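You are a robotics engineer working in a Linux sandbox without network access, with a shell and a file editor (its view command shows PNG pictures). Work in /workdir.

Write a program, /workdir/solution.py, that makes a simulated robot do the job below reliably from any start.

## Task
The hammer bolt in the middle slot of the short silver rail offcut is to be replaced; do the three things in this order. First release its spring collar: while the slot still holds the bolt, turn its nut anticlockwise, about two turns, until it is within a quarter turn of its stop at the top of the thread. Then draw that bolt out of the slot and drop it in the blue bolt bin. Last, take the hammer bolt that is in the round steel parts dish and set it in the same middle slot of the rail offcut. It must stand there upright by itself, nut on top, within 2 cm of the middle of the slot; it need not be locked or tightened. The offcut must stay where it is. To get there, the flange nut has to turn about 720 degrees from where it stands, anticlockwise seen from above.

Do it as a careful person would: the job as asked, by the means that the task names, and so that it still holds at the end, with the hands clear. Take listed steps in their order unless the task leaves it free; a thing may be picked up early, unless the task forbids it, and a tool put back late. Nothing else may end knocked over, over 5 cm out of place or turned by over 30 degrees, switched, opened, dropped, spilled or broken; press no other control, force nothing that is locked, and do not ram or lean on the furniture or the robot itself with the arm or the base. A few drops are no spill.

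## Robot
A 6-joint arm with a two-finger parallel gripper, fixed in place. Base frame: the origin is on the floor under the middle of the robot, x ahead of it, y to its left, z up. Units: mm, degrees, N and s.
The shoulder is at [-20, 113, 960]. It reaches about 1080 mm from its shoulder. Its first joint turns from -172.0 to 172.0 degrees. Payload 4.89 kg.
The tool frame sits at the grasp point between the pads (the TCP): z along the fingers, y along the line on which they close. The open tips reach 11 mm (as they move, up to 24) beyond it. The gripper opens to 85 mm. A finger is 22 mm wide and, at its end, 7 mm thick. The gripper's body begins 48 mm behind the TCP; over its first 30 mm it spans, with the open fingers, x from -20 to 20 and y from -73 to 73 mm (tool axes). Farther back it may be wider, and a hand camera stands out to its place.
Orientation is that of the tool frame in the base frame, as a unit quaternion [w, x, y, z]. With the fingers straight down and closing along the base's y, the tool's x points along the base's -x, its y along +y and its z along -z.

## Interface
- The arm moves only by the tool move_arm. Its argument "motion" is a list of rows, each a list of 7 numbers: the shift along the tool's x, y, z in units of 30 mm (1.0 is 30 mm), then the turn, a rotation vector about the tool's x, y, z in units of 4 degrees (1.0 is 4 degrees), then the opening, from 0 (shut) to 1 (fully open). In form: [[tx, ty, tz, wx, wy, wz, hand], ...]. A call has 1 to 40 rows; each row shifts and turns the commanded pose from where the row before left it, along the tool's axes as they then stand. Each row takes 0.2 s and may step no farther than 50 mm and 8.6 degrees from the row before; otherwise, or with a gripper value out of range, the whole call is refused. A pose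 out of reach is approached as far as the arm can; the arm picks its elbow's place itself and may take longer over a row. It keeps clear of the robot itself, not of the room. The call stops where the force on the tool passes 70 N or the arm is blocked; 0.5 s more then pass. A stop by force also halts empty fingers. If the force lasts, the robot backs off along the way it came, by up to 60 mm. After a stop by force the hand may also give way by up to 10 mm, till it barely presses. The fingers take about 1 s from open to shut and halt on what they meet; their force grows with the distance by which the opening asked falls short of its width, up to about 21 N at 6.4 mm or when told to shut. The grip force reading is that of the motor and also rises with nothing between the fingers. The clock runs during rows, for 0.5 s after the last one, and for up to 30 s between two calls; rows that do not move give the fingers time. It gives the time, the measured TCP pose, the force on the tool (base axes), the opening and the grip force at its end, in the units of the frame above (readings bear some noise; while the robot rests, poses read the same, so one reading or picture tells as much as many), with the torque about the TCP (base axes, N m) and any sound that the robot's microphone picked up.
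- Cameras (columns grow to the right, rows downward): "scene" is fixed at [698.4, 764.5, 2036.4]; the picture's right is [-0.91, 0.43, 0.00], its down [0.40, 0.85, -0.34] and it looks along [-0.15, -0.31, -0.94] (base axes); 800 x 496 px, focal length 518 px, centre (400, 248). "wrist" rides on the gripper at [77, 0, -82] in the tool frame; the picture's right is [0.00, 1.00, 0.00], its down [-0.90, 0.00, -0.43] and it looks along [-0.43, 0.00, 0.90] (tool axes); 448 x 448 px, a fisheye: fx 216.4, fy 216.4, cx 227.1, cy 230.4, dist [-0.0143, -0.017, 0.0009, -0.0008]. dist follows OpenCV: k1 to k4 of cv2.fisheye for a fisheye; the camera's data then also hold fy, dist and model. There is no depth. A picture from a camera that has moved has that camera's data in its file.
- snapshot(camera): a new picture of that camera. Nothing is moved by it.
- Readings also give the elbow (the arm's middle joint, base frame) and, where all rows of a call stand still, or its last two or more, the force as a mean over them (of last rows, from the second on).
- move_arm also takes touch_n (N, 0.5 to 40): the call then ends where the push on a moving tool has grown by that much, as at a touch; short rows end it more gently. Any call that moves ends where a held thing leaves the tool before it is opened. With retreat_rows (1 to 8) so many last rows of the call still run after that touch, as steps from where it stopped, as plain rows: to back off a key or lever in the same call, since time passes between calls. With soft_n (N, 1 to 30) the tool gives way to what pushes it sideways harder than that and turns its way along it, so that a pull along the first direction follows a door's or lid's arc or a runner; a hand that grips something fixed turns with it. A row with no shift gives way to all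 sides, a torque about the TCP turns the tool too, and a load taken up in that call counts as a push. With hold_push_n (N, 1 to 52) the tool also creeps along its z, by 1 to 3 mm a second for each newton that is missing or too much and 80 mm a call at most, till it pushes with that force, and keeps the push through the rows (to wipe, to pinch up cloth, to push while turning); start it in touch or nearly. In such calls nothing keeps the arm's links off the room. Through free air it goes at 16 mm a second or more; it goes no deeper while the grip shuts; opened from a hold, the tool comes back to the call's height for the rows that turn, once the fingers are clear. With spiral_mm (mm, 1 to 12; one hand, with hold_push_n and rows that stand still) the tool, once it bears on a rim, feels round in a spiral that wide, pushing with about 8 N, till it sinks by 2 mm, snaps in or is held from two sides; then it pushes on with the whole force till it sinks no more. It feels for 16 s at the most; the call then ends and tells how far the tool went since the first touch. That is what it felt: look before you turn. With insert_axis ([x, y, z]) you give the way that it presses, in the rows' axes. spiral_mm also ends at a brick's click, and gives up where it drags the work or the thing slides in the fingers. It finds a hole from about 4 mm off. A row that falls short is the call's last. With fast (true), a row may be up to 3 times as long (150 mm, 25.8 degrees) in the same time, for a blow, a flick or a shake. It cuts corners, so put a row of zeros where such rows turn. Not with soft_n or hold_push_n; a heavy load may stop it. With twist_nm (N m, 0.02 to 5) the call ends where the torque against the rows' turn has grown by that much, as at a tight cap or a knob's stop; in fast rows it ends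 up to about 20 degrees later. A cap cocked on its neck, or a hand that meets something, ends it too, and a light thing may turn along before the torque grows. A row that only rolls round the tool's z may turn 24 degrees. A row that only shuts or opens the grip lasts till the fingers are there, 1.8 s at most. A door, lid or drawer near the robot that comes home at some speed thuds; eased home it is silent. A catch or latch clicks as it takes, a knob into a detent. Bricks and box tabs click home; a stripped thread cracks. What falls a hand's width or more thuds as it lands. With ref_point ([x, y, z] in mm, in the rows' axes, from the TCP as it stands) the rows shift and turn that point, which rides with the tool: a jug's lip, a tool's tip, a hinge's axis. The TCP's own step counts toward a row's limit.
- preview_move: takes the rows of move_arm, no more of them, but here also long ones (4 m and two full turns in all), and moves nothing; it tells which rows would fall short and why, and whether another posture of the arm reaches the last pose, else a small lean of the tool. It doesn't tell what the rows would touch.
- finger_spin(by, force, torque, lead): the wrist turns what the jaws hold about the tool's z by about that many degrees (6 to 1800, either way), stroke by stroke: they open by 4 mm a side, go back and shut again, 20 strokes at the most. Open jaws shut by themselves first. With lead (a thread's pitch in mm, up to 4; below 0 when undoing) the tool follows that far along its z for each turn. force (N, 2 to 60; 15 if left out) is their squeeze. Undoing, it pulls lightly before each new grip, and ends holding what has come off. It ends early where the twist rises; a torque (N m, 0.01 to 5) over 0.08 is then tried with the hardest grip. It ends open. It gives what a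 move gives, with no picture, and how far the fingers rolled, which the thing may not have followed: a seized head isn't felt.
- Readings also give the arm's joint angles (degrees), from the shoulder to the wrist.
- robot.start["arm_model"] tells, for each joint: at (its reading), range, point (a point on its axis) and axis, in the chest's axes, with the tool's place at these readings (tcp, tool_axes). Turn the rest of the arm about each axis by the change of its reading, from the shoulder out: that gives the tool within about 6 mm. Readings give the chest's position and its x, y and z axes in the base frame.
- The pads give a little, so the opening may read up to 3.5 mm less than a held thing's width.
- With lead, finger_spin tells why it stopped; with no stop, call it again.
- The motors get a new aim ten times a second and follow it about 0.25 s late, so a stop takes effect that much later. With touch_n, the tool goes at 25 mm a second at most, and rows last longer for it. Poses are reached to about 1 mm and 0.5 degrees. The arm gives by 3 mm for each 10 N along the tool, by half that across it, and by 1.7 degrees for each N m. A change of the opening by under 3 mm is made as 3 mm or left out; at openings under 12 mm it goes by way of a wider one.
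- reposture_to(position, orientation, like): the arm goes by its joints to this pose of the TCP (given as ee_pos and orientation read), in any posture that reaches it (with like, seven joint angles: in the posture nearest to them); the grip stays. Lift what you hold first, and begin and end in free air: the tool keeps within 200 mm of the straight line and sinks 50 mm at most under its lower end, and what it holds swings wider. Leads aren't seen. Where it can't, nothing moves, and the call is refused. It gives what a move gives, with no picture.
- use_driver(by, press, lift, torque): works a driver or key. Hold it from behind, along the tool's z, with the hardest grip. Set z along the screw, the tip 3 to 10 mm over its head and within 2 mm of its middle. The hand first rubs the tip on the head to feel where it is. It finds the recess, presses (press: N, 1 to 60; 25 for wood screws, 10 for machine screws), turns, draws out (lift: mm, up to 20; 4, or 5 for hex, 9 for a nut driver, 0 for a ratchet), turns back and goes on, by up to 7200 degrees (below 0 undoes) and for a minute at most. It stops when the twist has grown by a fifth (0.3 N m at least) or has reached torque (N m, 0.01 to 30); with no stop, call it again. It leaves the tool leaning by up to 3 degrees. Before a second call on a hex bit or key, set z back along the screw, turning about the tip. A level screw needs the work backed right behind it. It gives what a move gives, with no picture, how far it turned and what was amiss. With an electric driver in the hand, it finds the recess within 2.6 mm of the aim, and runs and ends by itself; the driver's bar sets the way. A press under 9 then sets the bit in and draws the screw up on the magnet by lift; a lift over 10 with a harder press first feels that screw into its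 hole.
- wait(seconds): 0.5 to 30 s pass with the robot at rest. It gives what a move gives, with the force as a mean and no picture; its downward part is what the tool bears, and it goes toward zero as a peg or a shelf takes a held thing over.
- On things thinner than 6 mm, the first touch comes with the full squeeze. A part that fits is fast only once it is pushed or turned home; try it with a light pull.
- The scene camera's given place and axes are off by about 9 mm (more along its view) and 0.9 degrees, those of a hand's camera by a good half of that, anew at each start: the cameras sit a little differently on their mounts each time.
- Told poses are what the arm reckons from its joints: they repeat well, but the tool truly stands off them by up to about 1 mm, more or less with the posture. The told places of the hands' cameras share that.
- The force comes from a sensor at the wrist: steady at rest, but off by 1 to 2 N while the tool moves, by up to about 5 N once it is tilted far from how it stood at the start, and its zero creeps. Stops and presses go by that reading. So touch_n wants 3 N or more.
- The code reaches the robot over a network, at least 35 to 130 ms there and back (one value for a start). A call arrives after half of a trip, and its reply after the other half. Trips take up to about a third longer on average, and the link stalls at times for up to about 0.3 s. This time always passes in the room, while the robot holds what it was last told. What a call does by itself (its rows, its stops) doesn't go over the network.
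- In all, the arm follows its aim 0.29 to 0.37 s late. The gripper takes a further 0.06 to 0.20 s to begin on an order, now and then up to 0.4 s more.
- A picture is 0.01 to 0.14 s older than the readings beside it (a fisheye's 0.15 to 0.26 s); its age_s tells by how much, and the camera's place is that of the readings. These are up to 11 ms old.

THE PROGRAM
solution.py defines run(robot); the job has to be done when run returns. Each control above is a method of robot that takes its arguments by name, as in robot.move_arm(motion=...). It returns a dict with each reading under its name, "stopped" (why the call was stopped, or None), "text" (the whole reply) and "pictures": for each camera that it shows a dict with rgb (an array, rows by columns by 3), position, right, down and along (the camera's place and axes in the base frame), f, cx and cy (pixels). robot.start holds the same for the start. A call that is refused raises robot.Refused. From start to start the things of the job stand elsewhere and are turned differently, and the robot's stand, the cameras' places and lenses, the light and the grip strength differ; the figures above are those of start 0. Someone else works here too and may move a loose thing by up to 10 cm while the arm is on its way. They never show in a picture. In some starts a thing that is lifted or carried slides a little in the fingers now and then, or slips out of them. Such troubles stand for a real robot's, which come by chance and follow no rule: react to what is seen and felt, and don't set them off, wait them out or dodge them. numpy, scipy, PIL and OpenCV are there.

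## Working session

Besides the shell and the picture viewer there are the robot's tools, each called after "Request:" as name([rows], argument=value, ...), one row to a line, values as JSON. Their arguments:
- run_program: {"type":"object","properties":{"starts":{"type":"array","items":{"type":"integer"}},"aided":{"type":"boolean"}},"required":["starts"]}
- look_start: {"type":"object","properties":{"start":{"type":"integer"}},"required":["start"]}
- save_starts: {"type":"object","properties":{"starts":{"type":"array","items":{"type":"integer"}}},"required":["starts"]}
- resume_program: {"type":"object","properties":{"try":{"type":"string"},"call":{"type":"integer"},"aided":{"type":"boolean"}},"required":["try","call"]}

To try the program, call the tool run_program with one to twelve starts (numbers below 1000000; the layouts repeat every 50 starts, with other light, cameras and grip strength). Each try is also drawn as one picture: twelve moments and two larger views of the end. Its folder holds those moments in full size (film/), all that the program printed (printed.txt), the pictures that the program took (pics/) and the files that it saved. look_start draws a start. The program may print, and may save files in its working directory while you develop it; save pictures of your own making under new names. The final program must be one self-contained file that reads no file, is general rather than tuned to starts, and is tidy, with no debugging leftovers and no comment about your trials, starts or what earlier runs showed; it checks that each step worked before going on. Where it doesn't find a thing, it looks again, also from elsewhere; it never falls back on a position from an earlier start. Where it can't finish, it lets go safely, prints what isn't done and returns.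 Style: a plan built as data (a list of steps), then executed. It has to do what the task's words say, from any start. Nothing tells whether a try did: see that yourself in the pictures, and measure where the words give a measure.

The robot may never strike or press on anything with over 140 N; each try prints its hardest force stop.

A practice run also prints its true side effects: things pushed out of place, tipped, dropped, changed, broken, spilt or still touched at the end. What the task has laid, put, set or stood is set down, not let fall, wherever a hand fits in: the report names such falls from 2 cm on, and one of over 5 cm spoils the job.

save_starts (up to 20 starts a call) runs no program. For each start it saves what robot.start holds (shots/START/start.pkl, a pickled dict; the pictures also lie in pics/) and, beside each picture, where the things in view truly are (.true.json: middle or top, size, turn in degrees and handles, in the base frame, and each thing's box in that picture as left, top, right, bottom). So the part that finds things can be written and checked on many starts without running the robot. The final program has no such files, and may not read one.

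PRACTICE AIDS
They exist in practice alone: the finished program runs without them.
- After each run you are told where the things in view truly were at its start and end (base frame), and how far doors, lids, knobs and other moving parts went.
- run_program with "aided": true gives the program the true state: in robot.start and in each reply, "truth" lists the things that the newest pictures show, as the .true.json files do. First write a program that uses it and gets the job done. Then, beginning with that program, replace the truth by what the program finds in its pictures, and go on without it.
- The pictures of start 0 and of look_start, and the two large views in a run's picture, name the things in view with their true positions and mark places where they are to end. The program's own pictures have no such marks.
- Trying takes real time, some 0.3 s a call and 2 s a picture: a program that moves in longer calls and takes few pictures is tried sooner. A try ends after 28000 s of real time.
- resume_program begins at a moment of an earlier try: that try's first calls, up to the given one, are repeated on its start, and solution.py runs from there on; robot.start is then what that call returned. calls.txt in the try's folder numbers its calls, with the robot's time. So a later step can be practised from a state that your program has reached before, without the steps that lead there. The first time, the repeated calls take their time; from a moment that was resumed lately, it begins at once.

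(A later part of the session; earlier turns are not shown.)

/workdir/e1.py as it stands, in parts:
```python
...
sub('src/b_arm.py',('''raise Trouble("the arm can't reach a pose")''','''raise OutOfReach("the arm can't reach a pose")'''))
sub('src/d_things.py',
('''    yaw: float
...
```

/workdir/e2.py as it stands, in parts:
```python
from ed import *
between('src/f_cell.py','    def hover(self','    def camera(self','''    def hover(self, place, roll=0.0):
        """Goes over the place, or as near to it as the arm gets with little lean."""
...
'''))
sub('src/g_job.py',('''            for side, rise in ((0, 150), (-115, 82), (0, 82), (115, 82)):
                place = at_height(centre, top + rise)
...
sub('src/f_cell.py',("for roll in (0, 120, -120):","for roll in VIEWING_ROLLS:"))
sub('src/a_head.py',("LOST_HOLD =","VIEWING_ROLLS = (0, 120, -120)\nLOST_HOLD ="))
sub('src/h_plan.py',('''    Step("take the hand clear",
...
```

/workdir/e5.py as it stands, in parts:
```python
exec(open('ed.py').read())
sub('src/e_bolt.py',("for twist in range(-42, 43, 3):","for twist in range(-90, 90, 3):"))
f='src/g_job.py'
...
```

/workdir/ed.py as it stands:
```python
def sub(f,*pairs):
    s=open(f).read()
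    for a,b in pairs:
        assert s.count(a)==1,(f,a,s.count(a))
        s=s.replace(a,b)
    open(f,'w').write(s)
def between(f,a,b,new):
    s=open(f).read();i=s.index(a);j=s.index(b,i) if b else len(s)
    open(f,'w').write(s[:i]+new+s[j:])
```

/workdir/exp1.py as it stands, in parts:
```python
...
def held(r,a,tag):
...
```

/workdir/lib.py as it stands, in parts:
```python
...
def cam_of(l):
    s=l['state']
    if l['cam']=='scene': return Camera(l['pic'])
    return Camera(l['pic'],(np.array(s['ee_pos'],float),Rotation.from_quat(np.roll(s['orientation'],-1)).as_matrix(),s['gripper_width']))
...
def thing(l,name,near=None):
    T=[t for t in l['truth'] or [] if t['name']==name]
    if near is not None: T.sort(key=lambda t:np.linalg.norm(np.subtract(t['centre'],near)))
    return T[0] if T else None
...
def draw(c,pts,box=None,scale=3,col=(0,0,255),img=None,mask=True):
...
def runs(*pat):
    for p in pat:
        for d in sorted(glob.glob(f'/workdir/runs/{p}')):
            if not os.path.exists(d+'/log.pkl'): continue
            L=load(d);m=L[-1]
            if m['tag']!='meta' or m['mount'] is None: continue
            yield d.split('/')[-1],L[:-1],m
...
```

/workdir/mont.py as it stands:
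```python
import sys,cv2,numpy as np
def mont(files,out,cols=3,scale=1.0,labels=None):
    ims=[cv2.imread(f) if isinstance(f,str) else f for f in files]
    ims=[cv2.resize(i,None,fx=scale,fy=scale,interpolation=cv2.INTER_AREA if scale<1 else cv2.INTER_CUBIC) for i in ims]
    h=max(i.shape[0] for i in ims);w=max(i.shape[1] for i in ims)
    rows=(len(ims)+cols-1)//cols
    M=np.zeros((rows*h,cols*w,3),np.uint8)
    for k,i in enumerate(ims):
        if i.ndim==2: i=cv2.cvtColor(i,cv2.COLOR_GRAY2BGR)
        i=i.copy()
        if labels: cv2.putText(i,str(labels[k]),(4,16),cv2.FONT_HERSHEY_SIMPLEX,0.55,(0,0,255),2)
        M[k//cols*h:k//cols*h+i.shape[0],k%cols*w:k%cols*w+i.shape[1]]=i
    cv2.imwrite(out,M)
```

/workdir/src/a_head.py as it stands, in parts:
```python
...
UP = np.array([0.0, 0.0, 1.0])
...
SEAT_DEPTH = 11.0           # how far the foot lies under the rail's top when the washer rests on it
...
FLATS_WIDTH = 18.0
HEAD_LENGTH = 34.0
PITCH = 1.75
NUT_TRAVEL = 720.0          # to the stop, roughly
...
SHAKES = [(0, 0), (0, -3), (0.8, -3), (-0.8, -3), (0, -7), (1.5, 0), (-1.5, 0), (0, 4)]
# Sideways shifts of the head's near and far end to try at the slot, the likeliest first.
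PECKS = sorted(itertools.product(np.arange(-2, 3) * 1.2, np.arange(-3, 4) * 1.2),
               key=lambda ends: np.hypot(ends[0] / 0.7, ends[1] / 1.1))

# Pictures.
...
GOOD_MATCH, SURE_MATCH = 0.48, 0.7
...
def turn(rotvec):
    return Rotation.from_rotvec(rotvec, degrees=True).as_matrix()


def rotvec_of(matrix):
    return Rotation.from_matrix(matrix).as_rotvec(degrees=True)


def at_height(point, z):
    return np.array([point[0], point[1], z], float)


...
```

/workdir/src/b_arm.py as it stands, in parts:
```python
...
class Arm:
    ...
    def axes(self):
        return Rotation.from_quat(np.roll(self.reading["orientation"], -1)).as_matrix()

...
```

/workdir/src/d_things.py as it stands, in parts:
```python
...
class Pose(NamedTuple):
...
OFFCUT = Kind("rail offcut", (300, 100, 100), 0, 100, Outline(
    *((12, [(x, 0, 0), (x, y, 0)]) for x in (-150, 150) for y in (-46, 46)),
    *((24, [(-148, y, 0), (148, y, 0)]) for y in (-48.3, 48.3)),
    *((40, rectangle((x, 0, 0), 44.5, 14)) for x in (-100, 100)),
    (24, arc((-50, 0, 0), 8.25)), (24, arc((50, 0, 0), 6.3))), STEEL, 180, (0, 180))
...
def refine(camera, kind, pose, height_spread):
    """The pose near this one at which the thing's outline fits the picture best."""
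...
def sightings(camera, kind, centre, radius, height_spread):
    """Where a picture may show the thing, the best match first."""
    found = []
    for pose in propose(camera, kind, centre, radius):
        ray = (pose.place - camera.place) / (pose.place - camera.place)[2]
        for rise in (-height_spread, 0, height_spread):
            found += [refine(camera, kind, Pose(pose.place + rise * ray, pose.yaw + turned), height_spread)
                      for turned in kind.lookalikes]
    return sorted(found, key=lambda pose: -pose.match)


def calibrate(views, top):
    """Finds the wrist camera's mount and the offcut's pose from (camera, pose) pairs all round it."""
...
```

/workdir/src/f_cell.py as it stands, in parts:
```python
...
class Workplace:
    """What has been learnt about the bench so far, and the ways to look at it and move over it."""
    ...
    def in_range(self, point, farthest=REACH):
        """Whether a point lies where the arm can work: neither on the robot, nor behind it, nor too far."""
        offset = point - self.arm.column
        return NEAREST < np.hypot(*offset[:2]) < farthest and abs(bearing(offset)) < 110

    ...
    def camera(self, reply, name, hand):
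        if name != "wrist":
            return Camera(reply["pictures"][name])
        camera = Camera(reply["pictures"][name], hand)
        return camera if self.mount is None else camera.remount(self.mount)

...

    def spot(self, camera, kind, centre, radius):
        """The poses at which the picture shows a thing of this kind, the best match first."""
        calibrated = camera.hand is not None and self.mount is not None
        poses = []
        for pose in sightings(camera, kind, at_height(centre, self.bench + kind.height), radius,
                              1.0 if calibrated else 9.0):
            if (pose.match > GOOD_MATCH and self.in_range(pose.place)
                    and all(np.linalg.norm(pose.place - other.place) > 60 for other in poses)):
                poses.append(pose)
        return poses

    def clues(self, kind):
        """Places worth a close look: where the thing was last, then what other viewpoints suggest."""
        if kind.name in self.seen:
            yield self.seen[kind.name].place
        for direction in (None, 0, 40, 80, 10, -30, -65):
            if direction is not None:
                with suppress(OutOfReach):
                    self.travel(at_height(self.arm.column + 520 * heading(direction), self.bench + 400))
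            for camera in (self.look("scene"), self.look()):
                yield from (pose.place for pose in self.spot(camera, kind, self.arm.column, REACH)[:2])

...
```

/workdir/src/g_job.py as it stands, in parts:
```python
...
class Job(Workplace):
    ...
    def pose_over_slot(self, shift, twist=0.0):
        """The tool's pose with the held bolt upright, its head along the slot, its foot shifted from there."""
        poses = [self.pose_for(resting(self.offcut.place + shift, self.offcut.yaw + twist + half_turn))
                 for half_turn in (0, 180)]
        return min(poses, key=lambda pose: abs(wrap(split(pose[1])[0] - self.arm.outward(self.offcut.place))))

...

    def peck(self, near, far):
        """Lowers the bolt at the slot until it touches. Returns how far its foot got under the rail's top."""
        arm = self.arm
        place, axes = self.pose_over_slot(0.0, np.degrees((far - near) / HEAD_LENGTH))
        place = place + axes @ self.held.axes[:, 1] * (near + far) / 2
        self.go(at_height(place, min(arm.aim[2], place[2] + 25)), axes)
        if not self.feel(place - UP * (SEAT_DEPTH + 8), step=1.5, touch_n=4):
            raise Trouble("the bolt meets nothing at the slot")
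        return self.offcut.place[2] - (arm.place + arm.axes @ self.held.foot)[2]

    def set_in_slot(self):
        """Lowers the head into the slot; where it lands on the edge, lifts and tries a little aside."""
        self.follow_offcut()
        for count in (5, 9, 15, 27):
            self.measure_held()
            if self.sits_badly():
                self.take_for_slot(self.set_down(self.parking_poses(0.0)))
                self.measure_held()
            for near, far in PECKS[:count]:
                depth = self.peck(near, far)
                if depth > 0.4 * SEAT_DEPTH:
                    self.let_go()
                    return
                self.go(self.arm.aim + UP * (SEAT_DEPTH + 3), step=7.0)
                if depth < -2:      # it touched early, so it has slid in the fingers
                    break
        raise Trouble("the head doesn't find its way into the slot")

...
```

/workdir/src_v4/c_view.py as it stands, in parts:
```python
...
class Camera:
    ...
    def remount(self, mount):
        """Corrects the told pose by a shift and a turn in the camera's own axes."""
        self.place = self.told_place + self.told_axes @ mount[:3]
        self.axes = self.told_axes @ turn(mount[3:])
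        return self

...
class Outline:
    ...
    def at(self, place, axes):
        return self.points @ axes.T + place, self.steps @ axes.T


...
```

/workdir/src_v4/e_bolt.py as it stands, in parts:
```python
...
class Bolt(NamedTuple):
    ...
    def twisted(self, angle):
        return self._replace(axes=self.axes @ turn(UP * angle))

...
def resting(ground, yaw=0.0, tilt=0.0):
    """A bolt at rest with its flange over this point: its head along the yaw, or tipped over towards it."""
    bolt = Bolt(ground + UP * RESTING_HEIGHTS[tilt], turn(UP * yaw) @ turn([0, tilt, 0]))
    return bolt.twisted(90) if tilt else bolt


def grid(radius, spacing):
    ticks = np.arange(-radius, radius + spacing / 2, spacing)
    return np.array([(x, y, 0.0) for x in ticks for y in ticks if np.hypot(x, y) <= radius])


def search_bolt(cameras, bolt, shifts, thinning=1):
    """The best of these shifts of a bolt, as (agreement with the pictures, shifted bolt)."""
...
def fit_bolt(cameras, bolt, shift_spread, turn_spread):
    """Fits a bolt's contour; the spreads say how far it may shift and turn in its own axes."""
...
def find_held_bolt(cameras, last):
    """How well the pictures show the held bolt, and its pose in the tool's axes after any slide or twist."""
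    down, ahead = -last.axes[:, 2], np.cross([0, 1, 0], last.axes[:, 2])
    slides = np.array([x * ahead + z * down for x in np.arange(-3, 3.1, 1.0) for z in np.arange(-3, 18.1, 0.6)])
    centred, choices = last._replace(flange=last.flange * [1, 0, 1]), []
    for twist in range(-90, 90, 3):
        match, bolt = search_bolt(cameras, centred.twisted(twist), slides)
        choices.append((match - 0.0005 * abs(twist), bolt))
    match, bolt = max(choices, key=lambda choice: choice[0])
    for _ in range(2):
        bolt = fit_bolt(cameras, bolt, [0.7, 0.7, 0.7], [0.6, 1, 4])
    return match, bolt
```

```bash
cd /workdir && cat > e3.py <<'E'
from ed import *
sub('src/a_head.py',("HEAD_LENGTH = 34.0\n",""),
('''# Sideways shifts of the head's near and far end to try at the slot, the likeliest first.
PECKS = sorted(itertools.product(np.arange(-2, 3) * 1.2, np.arange(-3, 4) * 1.2),
               key=lambda ends: np.hypot(ends[0] / 0.7, ends[1] / 1.1))
''','''# Shifts across the slot and twists with which the head is offered to it, the likeliest first.
PECKS = sorted(itertools.product((0, 0.9, -0.9, 1.8, -1.8, 2.7, -2.7), (0, 3, -3, 6, -6)),
               key=lambda peck: np.hypot(peck[0] / 0.7, peck[1] / 1.3))
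'''))
sub('src/e_bolt.py',('''        bolt = fit_bolt(cameras, bolt, [0.7, 0.7, 0.7], [0.6, 1, 4])
    return match, bolt
''','''        bolt = fit_bolt(cameras, bolt, [0.7, 0.7, 0.7], [0.3, 1, 4])
    twist = rotvec_of(last.axes.T @ bolt.axes)[2]
    if abs(twist) < 7:      # within what the pictures can tell, so the earlier measurement counts for more
        bolt = bolt.twisted(-0.7 * twist)
    return match, bolt._replace(flange=bolt.flange * [1, 0, 1])     # the pads keep it midway between them
'''))
sub('src/g_job.py',('''    def peck(self, near, far):''','''    def peck(self, side, twist):'''),
('''        place, axes = self.pose_over_slot(0.0, np.degrees((far - near) / HEAD_LENGTH))
        place = place + axes @ self.held.axes[:, 1] * (near + far) / 2
''','''        place, axes = self.pose_over_slot(0.0, twist)
        place = place + side * axes @ self.held.axes[:, 1]
'''),
('''            for near, far in PECKS[:count]:
                depth = self.peck(near, far)''','''            for side, twist in PECKS[:count]:
                depth = self.peck(side, twist)'''),
("for count in (5, 9, 15, 27):","for count in (5, 11, 17, 27):"))
E
python e3.py && ./build.sh dev.py && python -c "
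from lib import *
print(PECKS[:27])"; sed -n 1,45p src/e_bolt.py
```

```text
[(0, 0), (0.9, 0), (-0.9, 0), (0, 3), (0, -3), (1.8, 0), (-1.8, 0), (0.9, 3), (0.9, -3), (-0.9, 3), (-0.9, -3), (1.8, 3), (1.8, -3), (-1.8, 3), (-1.8, -3), (2.7, 0), (-2.7, 0), (2.7, 3), (2.7, -3), (-2.7, 3), (-2.7, -3), (0, 6), (0, -6), (0.9, 6), (0.9, -6), (-0.9, 6), (-0.9, -6)]


# ---------------------------------------------------------------- the hammer bolt

def rings(*profile):
    return np.vstack([arc((0, 0, z), radius)[1:] for radius, z in profile])


def hammer_head(length, width, corner, height):
    """A block with two opposite corners rounded off."""
    end = np.vstack([arc((length / 2 - corner, corner - width / 2, 0), corner, -90, 0), [length / 2, width / 2, 0]])
    return np.vstack([sign * end + UP * z for sign in (1, -1) for z in (0, height)])


# Head, washer, spring, flange, hexagon and stud, each with the spacing of its contour's points (None: it only hides).
BOLT_PARTS = [(hammer_head(32.6, 11, 5.4, 8) @ turn(UP * 0.9), 0.7), (rings((17.6, 12), (17.6, 14.5)), 1.5),
              (rings((16, 15), (12.3, 33)), None), (rings((12.6, 34.5), (12.6, 36)), 1.5),
              (rings((9.3, 38), (9.3, 45.5)), 3.0), (rings((5.7, 46), (5.7, 51.5)), 3.0)]


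def bolt_contour(eye):
    """The edges of a bolt seen from a point in its own axes: points, each with a step along its edge."""
    sight = turn(swing_to((UP * 26 - eye) / np.linalg.norm(UP * 26 - eye)))

    def flat(points):
        rays = (points - eye) @ sight
        return rays[:, :2] / rays[:, 2:] * np.linalg.norm(eye)

    edges, in_front = [], []
    for corners, spacing in sorted(BOLT_PARTS, key=lambda part: abs(part[0][:, 2].mean() - eye[2])):
        hull = ConvexHull(flat(corners))
        if spacing:
            contour = Outline((int(hull.area / spacing), corners[np.r_[hull.vertices, hull.vertices[0]]]))
            clear = np.ones(len(contour.points), bool)
            for sides in in_front:
                clear &= (flat(contour.points) @ sides[:, :2].T + sides[:, 2]).max(1) > 0.7
            edges.append((contour.points[clear], contour.steps[clear]))
        in_front.append(hull.equations)
    return [np.concatenate(column) for column in zip(*edges)]


class Bolt(NamedTuple):
    """A bolt's pose: the middle of its nut's flange, and axes with x along the head and z up the stud."""
    flange: np.ndarray
    axes: np.ndarray
```

```bash
cd /workdir && sed -n 1,48p runs/032_start134/trace.txt | cut -c1-130 | awk '{print}' | grep -v "^# > find" | head -44
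```

```text
# > survey_bench
# > feel_offcut_height
# > view_from_above
1 11 [-275.7, 43.1, 152.6, 0.0, 0.0, -55.3] 85 > t 15.1 [277.2, 547.3, 1110.0] az 55.3 tilt 0.4 F [0.1, 0.0, 0.6] Mz 0.0 w 85.3 0.
2 snap 2 wrist view_from_above
# view rail offcut [277. 548. 971.] (array([276., 555., 935.]), 81, np.float64(0.83))
3 5 [72.5, -4.9, 100.9, 0.0, 0.0, 0.5] 0 > t 19.2 [239.0, 485.3, 1008.6] az 54.8 tilt 0.1 F [0.8, -0.1, 0.1] Mz 0.01 w 0.0 21.3 j6
4 4 33 [0.0, 0.0, 65.0, 0.0, 0.0, 0.0] 0 > t 23.8 [239.2, 485.6, 973.7] az 54.8 tilt 0.1 F [0.7, 0.4, 0.5] Mz 0.02 w 0.0 34.5 j6 -
5 3 [0.0, 0.0, -60.0, 0.0, 0.0, 0.0] 0 > t 25.1 [239.3, 485.6, 1033.8] az 54.8 tilt 0.1 F [0.1, -0.1, -0.5] Mz 0.0 w 0.0 32.7 j6 -
# > measure_offcut
6 4 [-78.3, 9.7, -65.9, 0.0, 0.0, -1.0] 85 > t 26.6 [275.9, 555.4, 1099.9] az 55.7 tilt 0.2 F [0.7, 0.3, -0.2] Mz 0.0 w 85.3 0.1 j
7 snap 3 wrist measure_offcut
8 17 [0.0, 0.0, 68.0, 0.0, 0.0, 115.0] 85 > t 31.5 [276.0, 555.5, 1032.0] az -59.3 tilt 0.3 F [0.4, 0.4, 0.5] Mz 0.01 w 85.3 0.1 j
9 snap 4 wrist measure_offcut
10 17 [0.0, 0.0, 0.0, 0.0, 0.0, -115.0] 85 > t 36.5 [275.8, 555.6, 1032.4] az 55.5 tilt 0.3 F [0.8, 0.5, 0.2] Mz 0.01 w 85.3 0.0 j
11 snap 5 wrist measure_offcut
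12 17 [0.0, 0.0, 0.0, 0.0, 0.0, -115.0] 85 > t 41.4 [275.7, 555.6, 1032.3] az 170.9 tilt 0.3 F [0.2, 0.3, 0.1] Mz 0.01 w 85.3 0.1 
13 snap 6 wrist measure_offcut
# > view_from_above
14 17 [0.0, 0.0, -78.0, 0.0, 0.0, 115.0] 85 > t 46.4 [276.4, 555.3, 1110.9] az 55.5 tilt 0.3 F [0.3, 0.2, -1.1] Mz 0.0 w 85.3 0.0 
15 snap 7 wrist view_from_above
# view rail offcut [276. 555. 935.] (array([276., 555., 934.]), 80, np.float64(0.82))
16 5 [0.2, 0.2, 10.0, 0.0, 0.0, -25.0] 85 > t 50.5 [275.8, 555.0, 1100.7] az 80.8 tilt 0.1 F [0.0, 0.0, 0.1] Mz 0.02 w 85.3 0.1 j6
17 snap 8 wrist measure_offcut
18 17 [0.0, 0.0, 68.0, 0.0, 0.0, 115.0] 85 > t 55.3 [275.8, 555.2, 1033.3] az -34.4 tilt 0.2 F [0.7, 0.2, 0.2] Mz 0.02 w 85.3 0.1 
19 snap 9 wrist measure_offcut
20 17 [0.0, 0.0, 0.0, 0.0, 0.0, -115.0] 85 > t 60.0 [275.5, 555.1, 1033.5] az 81.0 tilt 0.3 F [-0.1, 0.1, -0.1] Mz 0.02 w 85.3 0.0
21 2 [-0.1, -0.2, 1.9, 0.0, 0.0, 0.0] 85 > t 61.1 [275.7, 555.0, 1031.5] az 80.9 tilt 0.3 F [0.1, -0.1, 0.1] Mz 0.02 w 85.3 0.1 j6
22 snap 10 wrist measure_offcut
23 17 [0.0, 0.0, 0.0, 0.0, 0.0, -115.0] 85 > t 65.9 [275.8, 555.2, 1031.6] az -164.3 tilt 0.2 F [0.4, 0.5, 0.2] Mz 0.01 w 85.3 0.1
24 snap 11 wrist measure_offcut
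# > view_from_above
25 20 [0.0, 0.0, -78.0, 0.0, 0.0, 140.0] 85 > t 71.3 [275.8, 555.1, 1109.9] az 55.5 tilt 0.1 F [-0.1, 0.0, -0.6] Mz 0.0 w 85.3 0.0
26 snap 12 wrist view_from_above
# view rail offcut [276. 555. 934.] (array([276., 556., 935.]), 81, np.float64(0.78))
27 5 [-0.5, 0.0, 10.0, 0.0, 0.0, 25.0] 85 > t 74.9 [275.5, 555.5, 1099.2] az 30.7 tilt 0.2 F [0.3, -0.1, -0.1] Mz 0.02 w 85.3 0.0 
28 snap 13 wrist measure_offcut
29 17 [0.0, 0.0, 68.0, 0.0, 0.0, 115.0] 85 > t 79.9 [275.9, 555.7, 1032.5] az -84.2 tilt 0.1 F [0.6, 0.1, -0.1] Mz 0.01 w 85.3 0.0
30 snap 14 wrist measure_offcut
31 17 [0.0, 0.0, 0.0, 0.0, 0.0, -115.0] 85 > t 84.7 [276.0, 555.3, 1032.8] az 30.9 tilt 0.4 F [0.2, 0.4, 0.1] Mz 0.02 w 85.3 0.1 j
32 snap 15 wrist measure_offcut
33 17 [0.0, 0.0, 0.0, 0.0, 0.0, -115.0] 85 > t 89.6 [276.1, 555.4, 1032.8] az 146.1 tilt 0.2 F [0.4, 0.2, -0.3] Mz 0.01 w 85.3 0.0
34 snap 16 wrist measure_offcut
# > knows_old_bolt
```

Request:
run_program(starts=[129,110,114,63,108,131], aided=true)

```text
start 129: the program ran to its end; ended at 235 s after 96 calls; force stops 0; side effects: none; picture: runs/033_start129/film.png
truly, at the start (base frame, mm): flange nut middle [842.0, 65.0, 975.0], turned to 720.0 degrees (shut 0.0, open 3703.0); bolt bin middle [559.0, -570.0, 912.0], turned 178.0 degrees; rail offcut middle [842.0, 65.0, 900.0], turned 137.0 degrees
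truly, at the end (base frame, mm): flange nut middle [561.0, -565.0, 894.0], turned to 0.0 degrees (shut 0.0, open 3703.0); bolt bin middle [559.0, -570.0, 912.0], turned 178.0 degrees; hammer bolt middle [842.0, 64.0, 965.0], turned -43.0 degrees; rail offcut middle [842.0, 65.0, 900.0], turned 137.0 degrees; flange nut middle [842.0, 64.0, 979.0], turned to 0.0 degrees (shut 0.0, open 3703.0); sprung washer middle [842.0, 64.0, 953.0], slid to -0.0 (shut 0.0, open 18.0); slotted rail middle [1100.0, 58.0, 900.0], turned -90.0 degrees
truly, parts that move: flange nut turns from 0 (shut) to 3703 (open) degrees: 720 at the start, 0 to 720 on the way, 0 at the end; flange nut turns from 0 (shut) to 3703 (open) degrees: 720 at the start, 720 to 720 on the way, 720 at the end; sprung washer slides from 0 (shut) to 18 (open) mm: -0 at the start, -0 to -0 on the way, -0 at the end; flange nut turns from 0 (shut) to 3703 (open) degrees: 0 at the start, 0 to 0 on the way, 0 at the end; flange nut turns from 0 (shut) to 3703 (open) degrees: 625.2 at the start, 625.2 to 625.2 on the way, 625.2 at the end; flange nut turns from 0 (shut) to 3703 (open) degrees: 625.1 at the start, 625.1 to 625.1 on the way, 625.1 at the end; flange nut turns from 0 (shut) to 3703 (open) degrees: 506.1 at the start, 506.1 to 506.1 on the way, 506.1 at the end; flange nut turns from 0 (shut) to 3703 (open) degrees: 506 at the start, 384.2 to 506 on the way, 384.2 at the end
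The bolt is replaced.
turned 726 [z10 tw2 L20] 10.2 calls 96 t 235.3

start 110: the program ran to its end; ended at 240 s after 96 calls; force stops 0; side effects: none; picture: runs/033_start110/film.png
truly, at the start (base frame, mm): flange nut middle [672.0, 497.0, 975.0], turned to 720.0 degrees (shut 0.0, open 3703.0); bolt bin middle [556.0, -5.0, 912.0], turned 49.0 degrees; rail offcut middle [672.0, 497.0, 900.0], turned -27.0 degrees
truly, at the end (base frame, mm): flange nut middle [543.0, 7.0, 894.0], turned to 0.0 degrees (shut 0.0, open 3703.0); bolt bin middle [556.0, -5.0, 913.0], turned 49.0 degrees; hammer bolt middle [671.0, 498.0, 965.0], turned -28.0 degrees; rail offcut middle [672.0, 497.0, 900.0], turned -27.0 degrees; flange nut middle [671.0, 498.0, 979.0], turned to 0.0 degrees (shut 0.0, open 3703.0); sprung washer middle [671.0, 498.0, 953.0], slid to -0.0 (shut 0.0, open 18.0); slotted rail middle [736.0, 749.0, 900.0], turned -45.0 degrees; marker pen middle [827.0, 205.0, 859.0], turned -20.0 degrees; short bracket middle [954.0, 276.0, 856.0], turned 25.0 degrees
truly, parts that move: flange nut turns from 0 (shut) to 3703 (open) degrees: 720 at the start, 720 to 720 on the way, 720 at the end; flange nut turns from 0 (shut) to 3703 (open) degrees: 720 at the start, 720 to 720 on the way, 720 at the end; sprung washer slides from 0 (shut) to 18 (open) mm: -0 at the start, -0 to -0 on the way, -0 at the end; flange nut turns from 0 (shut) to 3703 (open) degrees: 0 at the start, 0 to 0 on the way, 0 at the end; flange nut turns from 0 (shut) to 3703 (open) degrees: 607 at the start, 605.5 to 607 on the way, 605.5 at the end; flange nut turns from 0 (shut) to 3703 (open) degrees: 486.3 at the start, 366.3 to 486.3 on the way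, 366.3 at the end; flange nut turns from 0 (shut) to 3703 (open) degrees: 366.3 at the start, 366.3 to 366.3 on the way, 366.3 at the end; flange nut turns from 0 (shut) to 3703 (open) degrees: 246.4 at the start, 125.5 to 246.4 on the way, 125.5 at the end
The bolt is replaced.
turned 725 [z20 tw-1 L20] 12.5 calls 96 t 240.2

start 114: the program ran to its end; ended at 219 s after 92 calls; force stops 0; side effects: none; picture: runs/033_start114/film.png
truly, at the start (base frame, mm): flange nut middle [839.0, 355.0, 975.0], turned to 720.0 degrees (shut 0.0, open 3703.0); hammer bolt middle [839.0, 355.0, 965.0], turned -49.0 degrees; bolt bin middle [954.0, -238.0, 912.0], turned 65.0 degrees; rail offcut middle [839.0, 355.0, 900.0], turned -49.0 degrees
truly, at the end (base frame, mm): flange nut middle [1003.0, -321.0, 866.0], turned to -0.0 degrees (shut 0.0, open 3703.0); hammer bolt middle [992.0, -314.0, 869.0], turned 77.0 degrees; bolt bin middle [954.0, -239.0, 912.0], turned 65.0 degrees; hammer bolt middle [839.0, 354.0, 965.0], turned -49.0 degrees; rail offcut middle [839.0, 355.0, 900.0], turned -49.0 degrees; flange nut middle [839.0, 354.0, 979.0], turned to 0.0 degrees (shut 0.0, open 3703.0); sprung washer middle [839.0, 354.0, 953.0], slid to -0.0 (shut 0.0, open 18.0); slotted rail middle [984.0, 572.0, 900.0], turned -45.0 degrees
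truly, parts that move: flange nut turns from 0 (shut) to 3703 (open) degrees: 720 at the start, 720 to 720 on the way, 720 at the end; flange nut turns from 0 (shut) to 3703 (open) degrees: 720 at the start, 720 to 720 on the way, 720 at the end; sprung washer slides from 0 (shut) to 18 (open) mm: -0 at the start, -0 to -0 on the way, -0 at the end; flange nut turns from 0 (shut) to 3703 (open) degrees: 0 at the start, 0 to 0 on the way, -0 at the end; flange nut turns from 0 (shut) to 3703 (open) degrees: 720 at the start, 598.6 to 720 on the way, 598.6 at the end; flange nut turns from 0 (shut) to 3703 (open) degrees: 479.2 at the start, 359.7 to 479.2 on the way, 359.7 at the end; flange nut turns from 0 (shut) to 3703 (open) degrees: 479.2 at the start, 358.8 to 479.2 on the way, 358.8 at the end; flange nut turns from 0 (shut) to 3703 (open) degrees: 239.4 at the start, 238.9 to 239.4 on the way, 238.9 at the end
The bolt is replaced.
turned 724 [z10 tw1 L20] 11.1 calls 92 t 219.5

start 63: the program ran to its end; ended at 235 s after 102 calls; force stops 0; side effects: none; picture: runs/033_start63/film.png
truly, at the start (base frame, mm): flange nut middle [456.0, 617.0, 975.0], turned to 720.0 degrees (shut 0.0, open 3703.0); hammer bolt middle [456.0, 617.0, 965.0], turned -7.0 degrees; bolt bin middle [988.0, 400.0, 912.0], turned -155.0 degrees; hammer bolt middle [470.0, 390.0, 890.0], turned 0.0 degrees; rail offcut middle [456.0, 617.0, 900.0], turned -7.0 degrees
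truly, at the end (base frame, mm): flange nut middle [1030.0, 441.0, 866.0], turned to -0.0 degrees (shut 0.0, open 3703.0); hammer bolt middle [1017.0, 441.0, 869.0], turned 86.0 degrees; bolt bin middle [988.0, 400.0, 912.0], turned -155.0 degrees; hammer bolt middle [455.0, 616.0, 965.0], turned -9.0 degrees; rail offcut middle [456.0, 617.0, 900.0], turned -7.0 degrees; flange nut middle [455.0, 616.0, 979.0], turned to 0.1 degrees (shut 0.0, open 3703.0); sprung washer middle [455.0, 616.0, 953.0], slid to -0.0 (shut 0.0, open 18.0); steel parts dish middle [470.0, 390.0, 871.0], turned 0.0 degrees; marker pen middle [790.0, 680.0, 859.0], turned 25.0 degrees
truly, parts that move: flange nut turns from 0 (shut) to 3703 (open) degrees: 720 at the start, 0 to 720 on the way, -0 at the end; flange nut turns from 0 (shut) to 3703 (open) degrees: 720 at the start, 720 to 720 on the way, 720 at the end; sprung washer slides from 0 (shut) to 18 (open) mm: -0 at the start, -0 to -0 on the way, -0 at the end; flange nut turns from 0 (shut) to 3703 (open) degrees: 0 at the start, 0 to 0 on the way, -0 at the end; flange nut turns from 0 (shut) to 3703 (open) degrees: 609.3 at the start, 609.1 to 609.3 on the way, 609.1 at the end; flange nut turns from 0 (shut) to 3703 (open) degrees: 488.4 at the start, 369.4 to 488.4 on the way, 369.4 at the end; flange nut turns from 0 (shut) to 3703 (open) degrees: 248.6 at the start, 248.6 to 248.6 on the way, 248.6 at the end; flange nut turns from 0 (shut) to 3703 (open) degrees: 126.8 at the start, 126.8 to 126.8 on the way, 126.8 at the end
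The bolt is replaced.
turned 726 [z11 tw-0 L20] 1.0 11.7 calls 102 t 235.4

start 108: the program ran to its end; ended at 261 s after 123 calls; force stops 0; side effects: none; picture: runs/033_start108/film.png
truly, at the start (base frame, mm): flange nut middle [467.0, 842.0, 975.0], turned to 720.0 degrees (shut 0.0, open 3703.0); hammer bolt middle [467.0, 842.0, 965.0], turned -159.0 degrees; bolt bin middle [748.0, 414.0, 912.0], turned 88.0 degrees; hammer bolt middle [420.0, 440.0, 890.0], turned 0.0 degrees; rail offcut middle [467.0, 842.0, 900.0], turned -159.0 degrees
truly, at the end (base frame, mm): flange nut middle [667.0, 413.0, 866.0], turned to 0.0 degrees (shut 0.0, open 3703.0); hammer bolt middle [680.0, 414.0, 869.0], turned 42.0 degrees; bolt bin middle [748.0, 414.0, 913.0], turned 88.0 degrees; hammer bolt middle [467.0, 841.0, 965.0], turned 20.0 degrees; rail offcut middle [467.0, 842.0, 900.0], turned -159.0 degrees; flange nut middle [467.0, 841.0, 979.0], turned to 0.0 degrees (shut 0.0, open 3703.0); sprung washer middle [467.0, 841.0, 953.0], slid to -0.0 (shut 0.0, open 18.0); slotted rail middle [291.0, 1050.0, 900.0], turned 0.0 degrees; marker pen middle [740.0, 730.0, 859.0], turned 25.0 degrees; short bracket middle [780.0, 870.0, 856.0], turned 70.0 degrees; ring spanner middle [753.0, 646.0, 854.0], turned 12.0 degrees
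truly, parts that move: flange nut turns from 0 (shut) to 3703 (open) degrees: 720 at the start, 720 to 720 on the way, 720 at the end; flange nut turns from 0 (shut) to 3703 (open) degrees: 720 at the start, 720 to 720 on the way, 720 at the end; sprung washer slides from 0 (shut) to 18 (open) mm: -0 at the start, -0 to -0 on the way, -0 at the end; flange nut turns from 0 (shut) to 3703 (open) degrees: 0 at the start, 0 to 0 on the way, -0 at the end; flange nut turns from 0 (shut) to 3703 (open) degrees: 720 at the start, 658.1 to 720 on the way, 658.1 at the end; flange nut turns from 0 (shut) to 3703 (open) degrees: 718.1 at the start, 718.1 to 718.1 on the way, 718.1 at the end; flange nut turns from 0 (shut) to 3703 (open) degrees: 718.1 at the start, 718.1 to 718.1 on the way, 718.1 at the end; flange nut turns from 0 (shut) to 3703 (open) degrees: 717 at the start, 595.2 to 717 on the way, 595.2 at the end
The bolt is replaced.
turned 725 [z14 tw-1 L24] 11.1 calls 123 t 260.6

start 131: the program ran to its end; ended at 246 s after 105 calls; force stops 0; side effects: none; picture: runs/033_start131/film.png
truly, at the start (base frame, mm): flange nut middle [814.0, 134.0, 975.0], turned to 720.0 degrees (shut 0.0, open 3703.0); hammer bolt middle [814.0, 134.0, 965.0], turned 132.0 degrees; bolt bin middle [447.0, -185.0, 912.0], turned 34.0 degrees; hammer bolt middle [440.0, 180.0, 890.0], turned -90.0 degrees; rail offcut middle [814.0, 134.0, 900.0], turned 132.0 degrees
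truly, at the end (base frame, mm): flange nut middle [481.0, -236.0, 866.0], turned to 0.0 degrees (shut 0.0, open 3703.0); bolt bin middle [447.0, -185.0, 912.0], turned 34.0 degrees; hammer bolt middle [812.0, 136.0, 965.0], turned 134.0 degrees; rail offcut middle [814.0, 134.0, 900.0], turned 132.0 degrees; flange nut middle [812.0, 136.0, 979.0], turned to 0.0 degrees (shut 0.0, open 3703.0); sprung washer middle [812.0, 136.0, 953.0], slid to -0.0 (shut 0.0, open 18.0); slotted rail middle [1050.0, 308.0, 900.0], turned -90.0 degrees; marker pen middle [730.0, -140.0, 859.0], turned -65.0 degrees; short bracket middle [870.0, -180.0, 856.0], turned -20.0 degrees; ring spanner middle [646.0, -153.0, 854.0], turned -78.0 degrees
truly, parts that move: flange nut turns from 0 (shut) to 3703 (open) degrees: 720 at the start, 720 to 720 on the way, 720 at the end; flange nut turns from 0 (shut) to 3703 (open) degrees: 720 at the start, 720 to 720 on the way, 720 at the end; sprung washer slides from 0 (shut) to 18 (open) mm: -0 at the start, -0 to -0 on the way, -0 at the end; flange nut turns from 0 (shut) to 3703 (open) degrees: 0 at the start, 0 to 0 on the way, 0 at the end; flange nut turns from 0 (shut) to 3703 (open) degrees: 614.9 at the start, 614.8 to 614.9 on the way, 614.8 at the end; flange nut turns from 0 (shut) to 3703 (open) degrees: 495.3 at the start, 375 to 495.3 on the way, 375 at the end; flange nut turns from 0 (shut) to 3703 (open) degrees: 254.5 at the start, 135.2 to 254.5 on the way, 135.2 at the end; flange nut turns from 0 (shut) to 3703 (open) degrees: 16 at the start, -0 to 16 on the way, -0 at the end
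The bolt is replaced.
turned 725 [z12 tw-1 L20] 1.2 1.4 1.0 12.1 calls 105 t 246.4
```

```bash
cd /workdir && grep -c "measure_offcut$" runs/0[23]*/trace.txt | grep -v ":5$" ; cat > t_m134.py <<'E'
from lib import *
for name,L,m in runs('032_start134'):
    print(m['mount'].round(1))
    V=[l for l in L if l['tag']=='measure_offcut'];top=949.6;ims=[]
    for k in range(0,len(V),4):
        views=[]
        for l in V[k:k+4]:
            c=cam_of(l);S=sightings(c,OFFCUT,np.array([276,555,top]),40,9.0)
            print('  ',l['n'],[(round(float(p.match),2),p.place.round(1).tolist(),round(p.yaw,1)) for p in S[:1]],round(refine(cam_of(l).remount(m['mount']),OFFCUT,Pose(*m['seen']['rail offcut']),1).match,2))
            views.append((c,S[0]))
            if k==0: ims.append(draw(c,OFFCUT.outline.at(S[0].place,S[0].axes)[0],scale=.9))
        mount,p=calibrate(views,top)
        match,b=search_bolt([c.remount(mount) for c,_ in views[1:]],resting(p.place-UP*(SEAT_DEPTH+3.5),p.yaw),grid(12,.5))
        print(mount.round(1),p,match,b.flange.round(1))
    cv2.imwrite('v/a.png',np.hstack(ims))
E
timeout 300 python t_m134.py
```

```text
runs/025_start35/trace.txt:14
runs/025_start37/trace.txt:10
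runs/025_start38/trace.txt:14
runs/032_start134/trace.txt:13
[ -1.2   4.4 -14.3  -0.4  -0.   -0. ]
   7 [(0.76, [276.4, 555.4, 934.8], np.float64(80.6))] 0.76
   9 [(0.72, [278.3, 554.5, 935.1], np.float64(80.5))] 0.68
   11 [(0.29, [272.4, 542.6, 945.3], np.float64(260.6))] 0.74
   13 [(0.76, [276.3, 553.1, 935.0], np.float64(80.5))] 0.73
[ -1.1   5.1 -14.   -0.2  -0.1   0. ] Pose(place=array([277.05539051, 554.42940622, 949.6       ]), yaw=np.float64(80.50761442876016), match=np.float64(0.8230501902792473)) 0.4730587337653395 [277.1 554.4 970.1]
   17 [(0.88, [276.0, 555.1, 934.4], np.float64(80.5))] 0.88
   19 [(0.59, [278.1, 555.0, 935.1], np.float64(80.5))] 0.59
   22 [(0.26, [273.7, 540.9, 945.8], np.float64(260.5))] 0.75
   24 [(0.69, [276.5, 552.9, 934.7], np.float64(80.4))] 0.67
[ -1.2   4.8 -14.2  -0.3  -0.    0. ] Pose(place=array([277.05264066, 554.469249  , 949.6       ]), yaw=np.float64(80.4753804798242), match=np.float64(0.7408439583117855)) 0.48012378332462835 [277.6 554.5 970.1]
   28 [(0.69, [276.6, 555.4, 934.6], np.float64(80.7))] 0.66
   30 [(0.86, [278.3, 553.6, 934.6], np.float64(80.5))] 0.74
   32 [(0.7, [276.8, 555.9, 934.3], np.float64(80.6))] 0.68
   34 [(0.7, [276.0, 553.6, 935.2], np.float64(80.3))] 0.67
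[ -1.2   4.4 -14.3  -0.4  -0.   -0. ] Pose(place=array([276.88848197, 554.27483427, 949.6       ]), yaw=np.float64(80.57022593734185), match=np.float64(0.7948878212521506)) 0.4988123467695298 [276.9 554.8 970.1]
```

View /workdir/v/a.png

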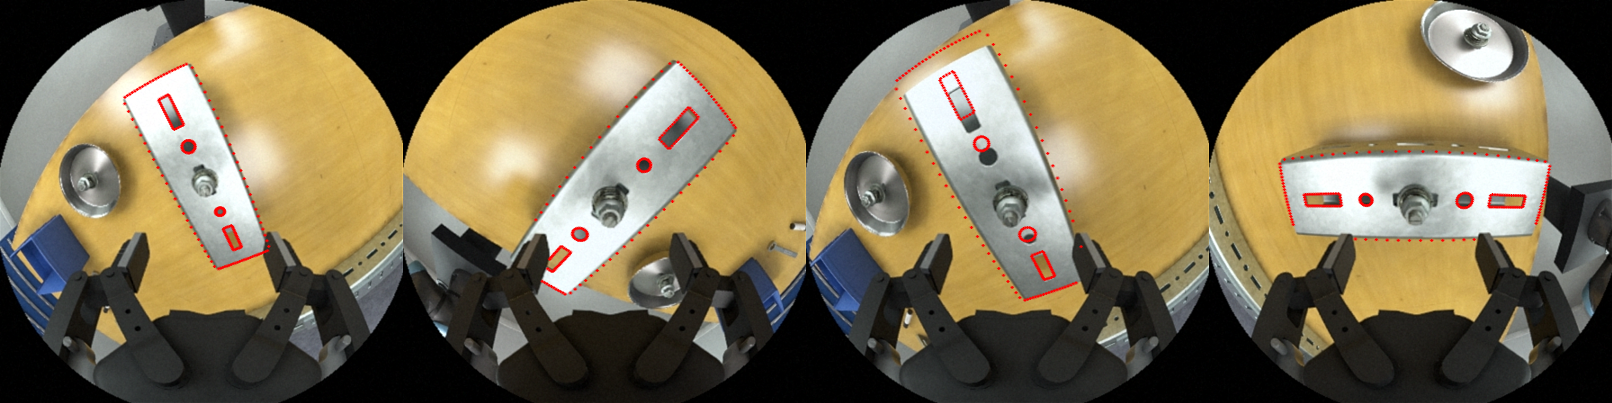

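```bash
cd /workdir && cat > t_mount.py <<'E'
from lib import *
A=list(runs('030_start10[027]','031_start11[0459]','032_start13[46]'))
M=np.array([m['mount'] for _,_,m in runs('02[0-9]_*','03[0-2]*')]);print(M.std(0).round(2),abs(M).max(0).round(1))
for k,(name,L,m) in enumerate(A):
    p0,yaw=m['seen']['rail offcut'];top=p0[2];out=[]
    F=[l for l in L if l['tag']=='view_from_above'][0];V=[l for l in L if l['tag']=='measure_offcut'][:4]
    for dz in(-22,22):
        def cam(l):
            c=cam_of(l).remount(m['mount']);c.told_place=c.place+c.axes@[8*(-1)**k,8,dz];c.told_axes=c.axes@turn([1,-1,.5]);return c.remount(np.zeros(6))
        f=sightings(cam(F),OFFCUT,p0,150,9.0)[0]
        old=[round(float(sightings(cam(l),OFFCUT,at_height(f.place,top),40,9.0)[0].match),2) for l in V]
        views=[(c,sightings(c,OFFCUT,f.place,40,9.0)[0]) for c in map(cam,V)]
        mount,p=calibrate(views,top)
        print(name[4:],dz,'find',round(f.match,2),round(f.place[2]-top),'old',min(old),'new',min(round(float(p.match),2) for _,p in views),'cal',round(p.match,2),np.linalg.norm(p.place-p0).round(1),flush=True)
E
timeout 560 python t_mount.py
```

```text
[3.   2.58 5.21 0.37 0.27 0.24] [ 8.1  6.9 14.3  0.9  0.8  0.9]
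start100 -22 find 0.35 -2 old 0.41 new 0.41 cal 0.16 5.3
start100 22 find 0.79 -15 old 0.41 new 0.51 cal 0.66 0.0
start102 -22 find 0.74 22 old 0.43 new 0.59 cal 0.77 0.1
start102 22 find 0.8 -18 old 0.48 new 0.63 cal 0.77 0.1
start107 -22 find 0.43 -2 old 0.42 new 0.32 cal 0.17 3.7
start107 22 find 0.87 -17 old 0.21 new 0.6 cal 0.78 0.0
start110 -22 find 0.81 23 old 0.38 new 0.6 cal 0.77 0.1
start110 22 find 0.86 -17 old 0.21 new 0.6 cal 0.77 0.1
start114 -22 find 0.41 -2 old 0.45 new 0.45 cal 0.18 5.1
start114 22 find 0.92 -13 old 0.44 new 0.59 cal 0.77 0.0Traceback (most recent call last):
  File "/workdir/t_mount.py", line 11, in <module>
    old=[round(float(sightings(cam(l),OFFCUT,at_height(f.place,top),40,9.0)[0].match),2) for l in V]
                     ~~~~~~~~~~~~~~~~~~~~~~~~~~~~~~~~~~~~~~~~~~~~~~~~~~~~~~^^^
IndexError: list index out of range
```

```bash
cd /workdir && cat > e4.py <<'E'
from ed import *
between('src/f_cell.py','    def spot(self','    def clues(self','''    def spot(self, camera, kind, centre, radius):
        """The poses at which the picture shows a thing of this kind, the best match first."""
        if camera.hand is None:
            rises, spread = [0], 9.0
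        elif self.mount is None:    # an unknown mount makes near things seem well above or below their height
            rises, spread = [-16, 0, 16], 7.0
        else:
            rises, spread = [0], 1.0
        top, poses = at_height(centre, self.bench + kind.height), []
        found = [pose for rise in rises for pose in sightings(camera, kind, top + UP * rise, radius, spread)]
        for pose in sorted(found, key=lambda pose: -pose.match):
            if (pose.match > GOOD_MATCH and self.in_range(pose.place)
                    and all(np.linalg.norm(pose.place - other.place) > 60 for other in poses)):
                poses.append(pose)
        return poses

''')
sub('src/d_things.py',('''    """Where a picture may show the thing, the best match first."""''','''    """The poses at which a picture may show the thing."""'''),
("    return sorted(found, key=lambda pose: -pose.match)","    return found"))
E
python e4.py && cat > t_mount.py <<'E'
from lib import *
import sys,types
A=list(runs(*sys.argv[1:]))
for k,(name,L,m) in enumerate(A):
    p0,yaw=m['seen']['rail offcut'];top=p0[2];out=[]
    W=Workplace.__new__(Workplace);W.bench=top-100;W.mount=None;W.arm=types.SimpleNamespace(column=np.array([60,0,960.]))
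    F=[l for l in L if l['tag']=='view_from_above'][0];V=[l for l in L if l['tag']=='measure_offcut'][:4]
    for dz in(-22,-8,22):
        def cam(l):
            c=cam_of(l).remount(m['mount']);c.told_place=c.place+c.axes@[8*(-1)**k,8,dz];c.told_axes=c.axes@turn([1,-1,.5]);return c.remount(np.zeros(6))
        t=time.time();f=W.spot(cam(F),OFFCUT,p0,150);t=time.time()-t
        if not f: print(name,dz,'NOT FOUND');continue
        f=f[0];views=[(c,p) for c in map(cam,V) for p in W.spot(c,OFFCUT,f.place,40)[:1]]
        mount,p=calibrate(views,top)
        out+=['|',dz,round(f.match,2),len(views),min(round(float(p.match),2) for _,p in views),round(p.match,2),np.linalg.norm(p.place-p0).round(1)]
    print(name[4:],*out,round(t,1),flush=True)
E
(timeout 560 python t_mount.py '030_start10[027]' 032_start134 > m1.txt 2>&1 &  timeout 560 python t_mount.py '031_start11[0459]' > m2.txt 2>&1; wait); cat m1.txt m2.txt
```

```text
start100 | -22 0.75 4 0.53 0.66 0.0 | -8 0.78 4 0.52 0.66 0.0 | 22 0.8 4 0.51 0.66 0.0 3.2
start102 | -22 0.75 4 0.59 0.77 0.1 | -8 0.77 4 0.6 0.77 0.1 | 22 0.8 4 0.63 0.77 0.1 3.8
start107 | -22 0.85 4 0.59 0.78 0.0 | -8 0.85 4 0.6 0.78 0.0 | 22 0.87 4 0.6 0.78 0.0 2.9
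start134 | -22 0.76 4 0.62 0.82 0.2 | -8 0.82 4 0.62 0.82 0.2 | 22 0.82 4 0.64 0.82 0.2 4.4
start110 | -22 0.84 4 0.59 0.77 0.1 | -8 0.88 4 0.6 0.77 0.1 | 22 0.91 4 0.61 0.77 0.1 3.9
start114 | -22 0.92 4 0.57 0.77 0.0 | -8 0.92 4 0.57 0.77 0.0 | 22 0.92 4 0.53 0.77 0.0 3.0
start115 | -22 0.8 4 0.58 0.75 0.0 | -8 0.8 4 0.59 0.75 0.0 | 22 0.8 4 0.57 0.75 0.0 3.9
start119 | -22 0.79 4 0.63 0.78 0.1 | -8 0.8 4 0.63 0.78 0.1 | 22 0.89 4 0.64 0.78 0.1 3.5
```

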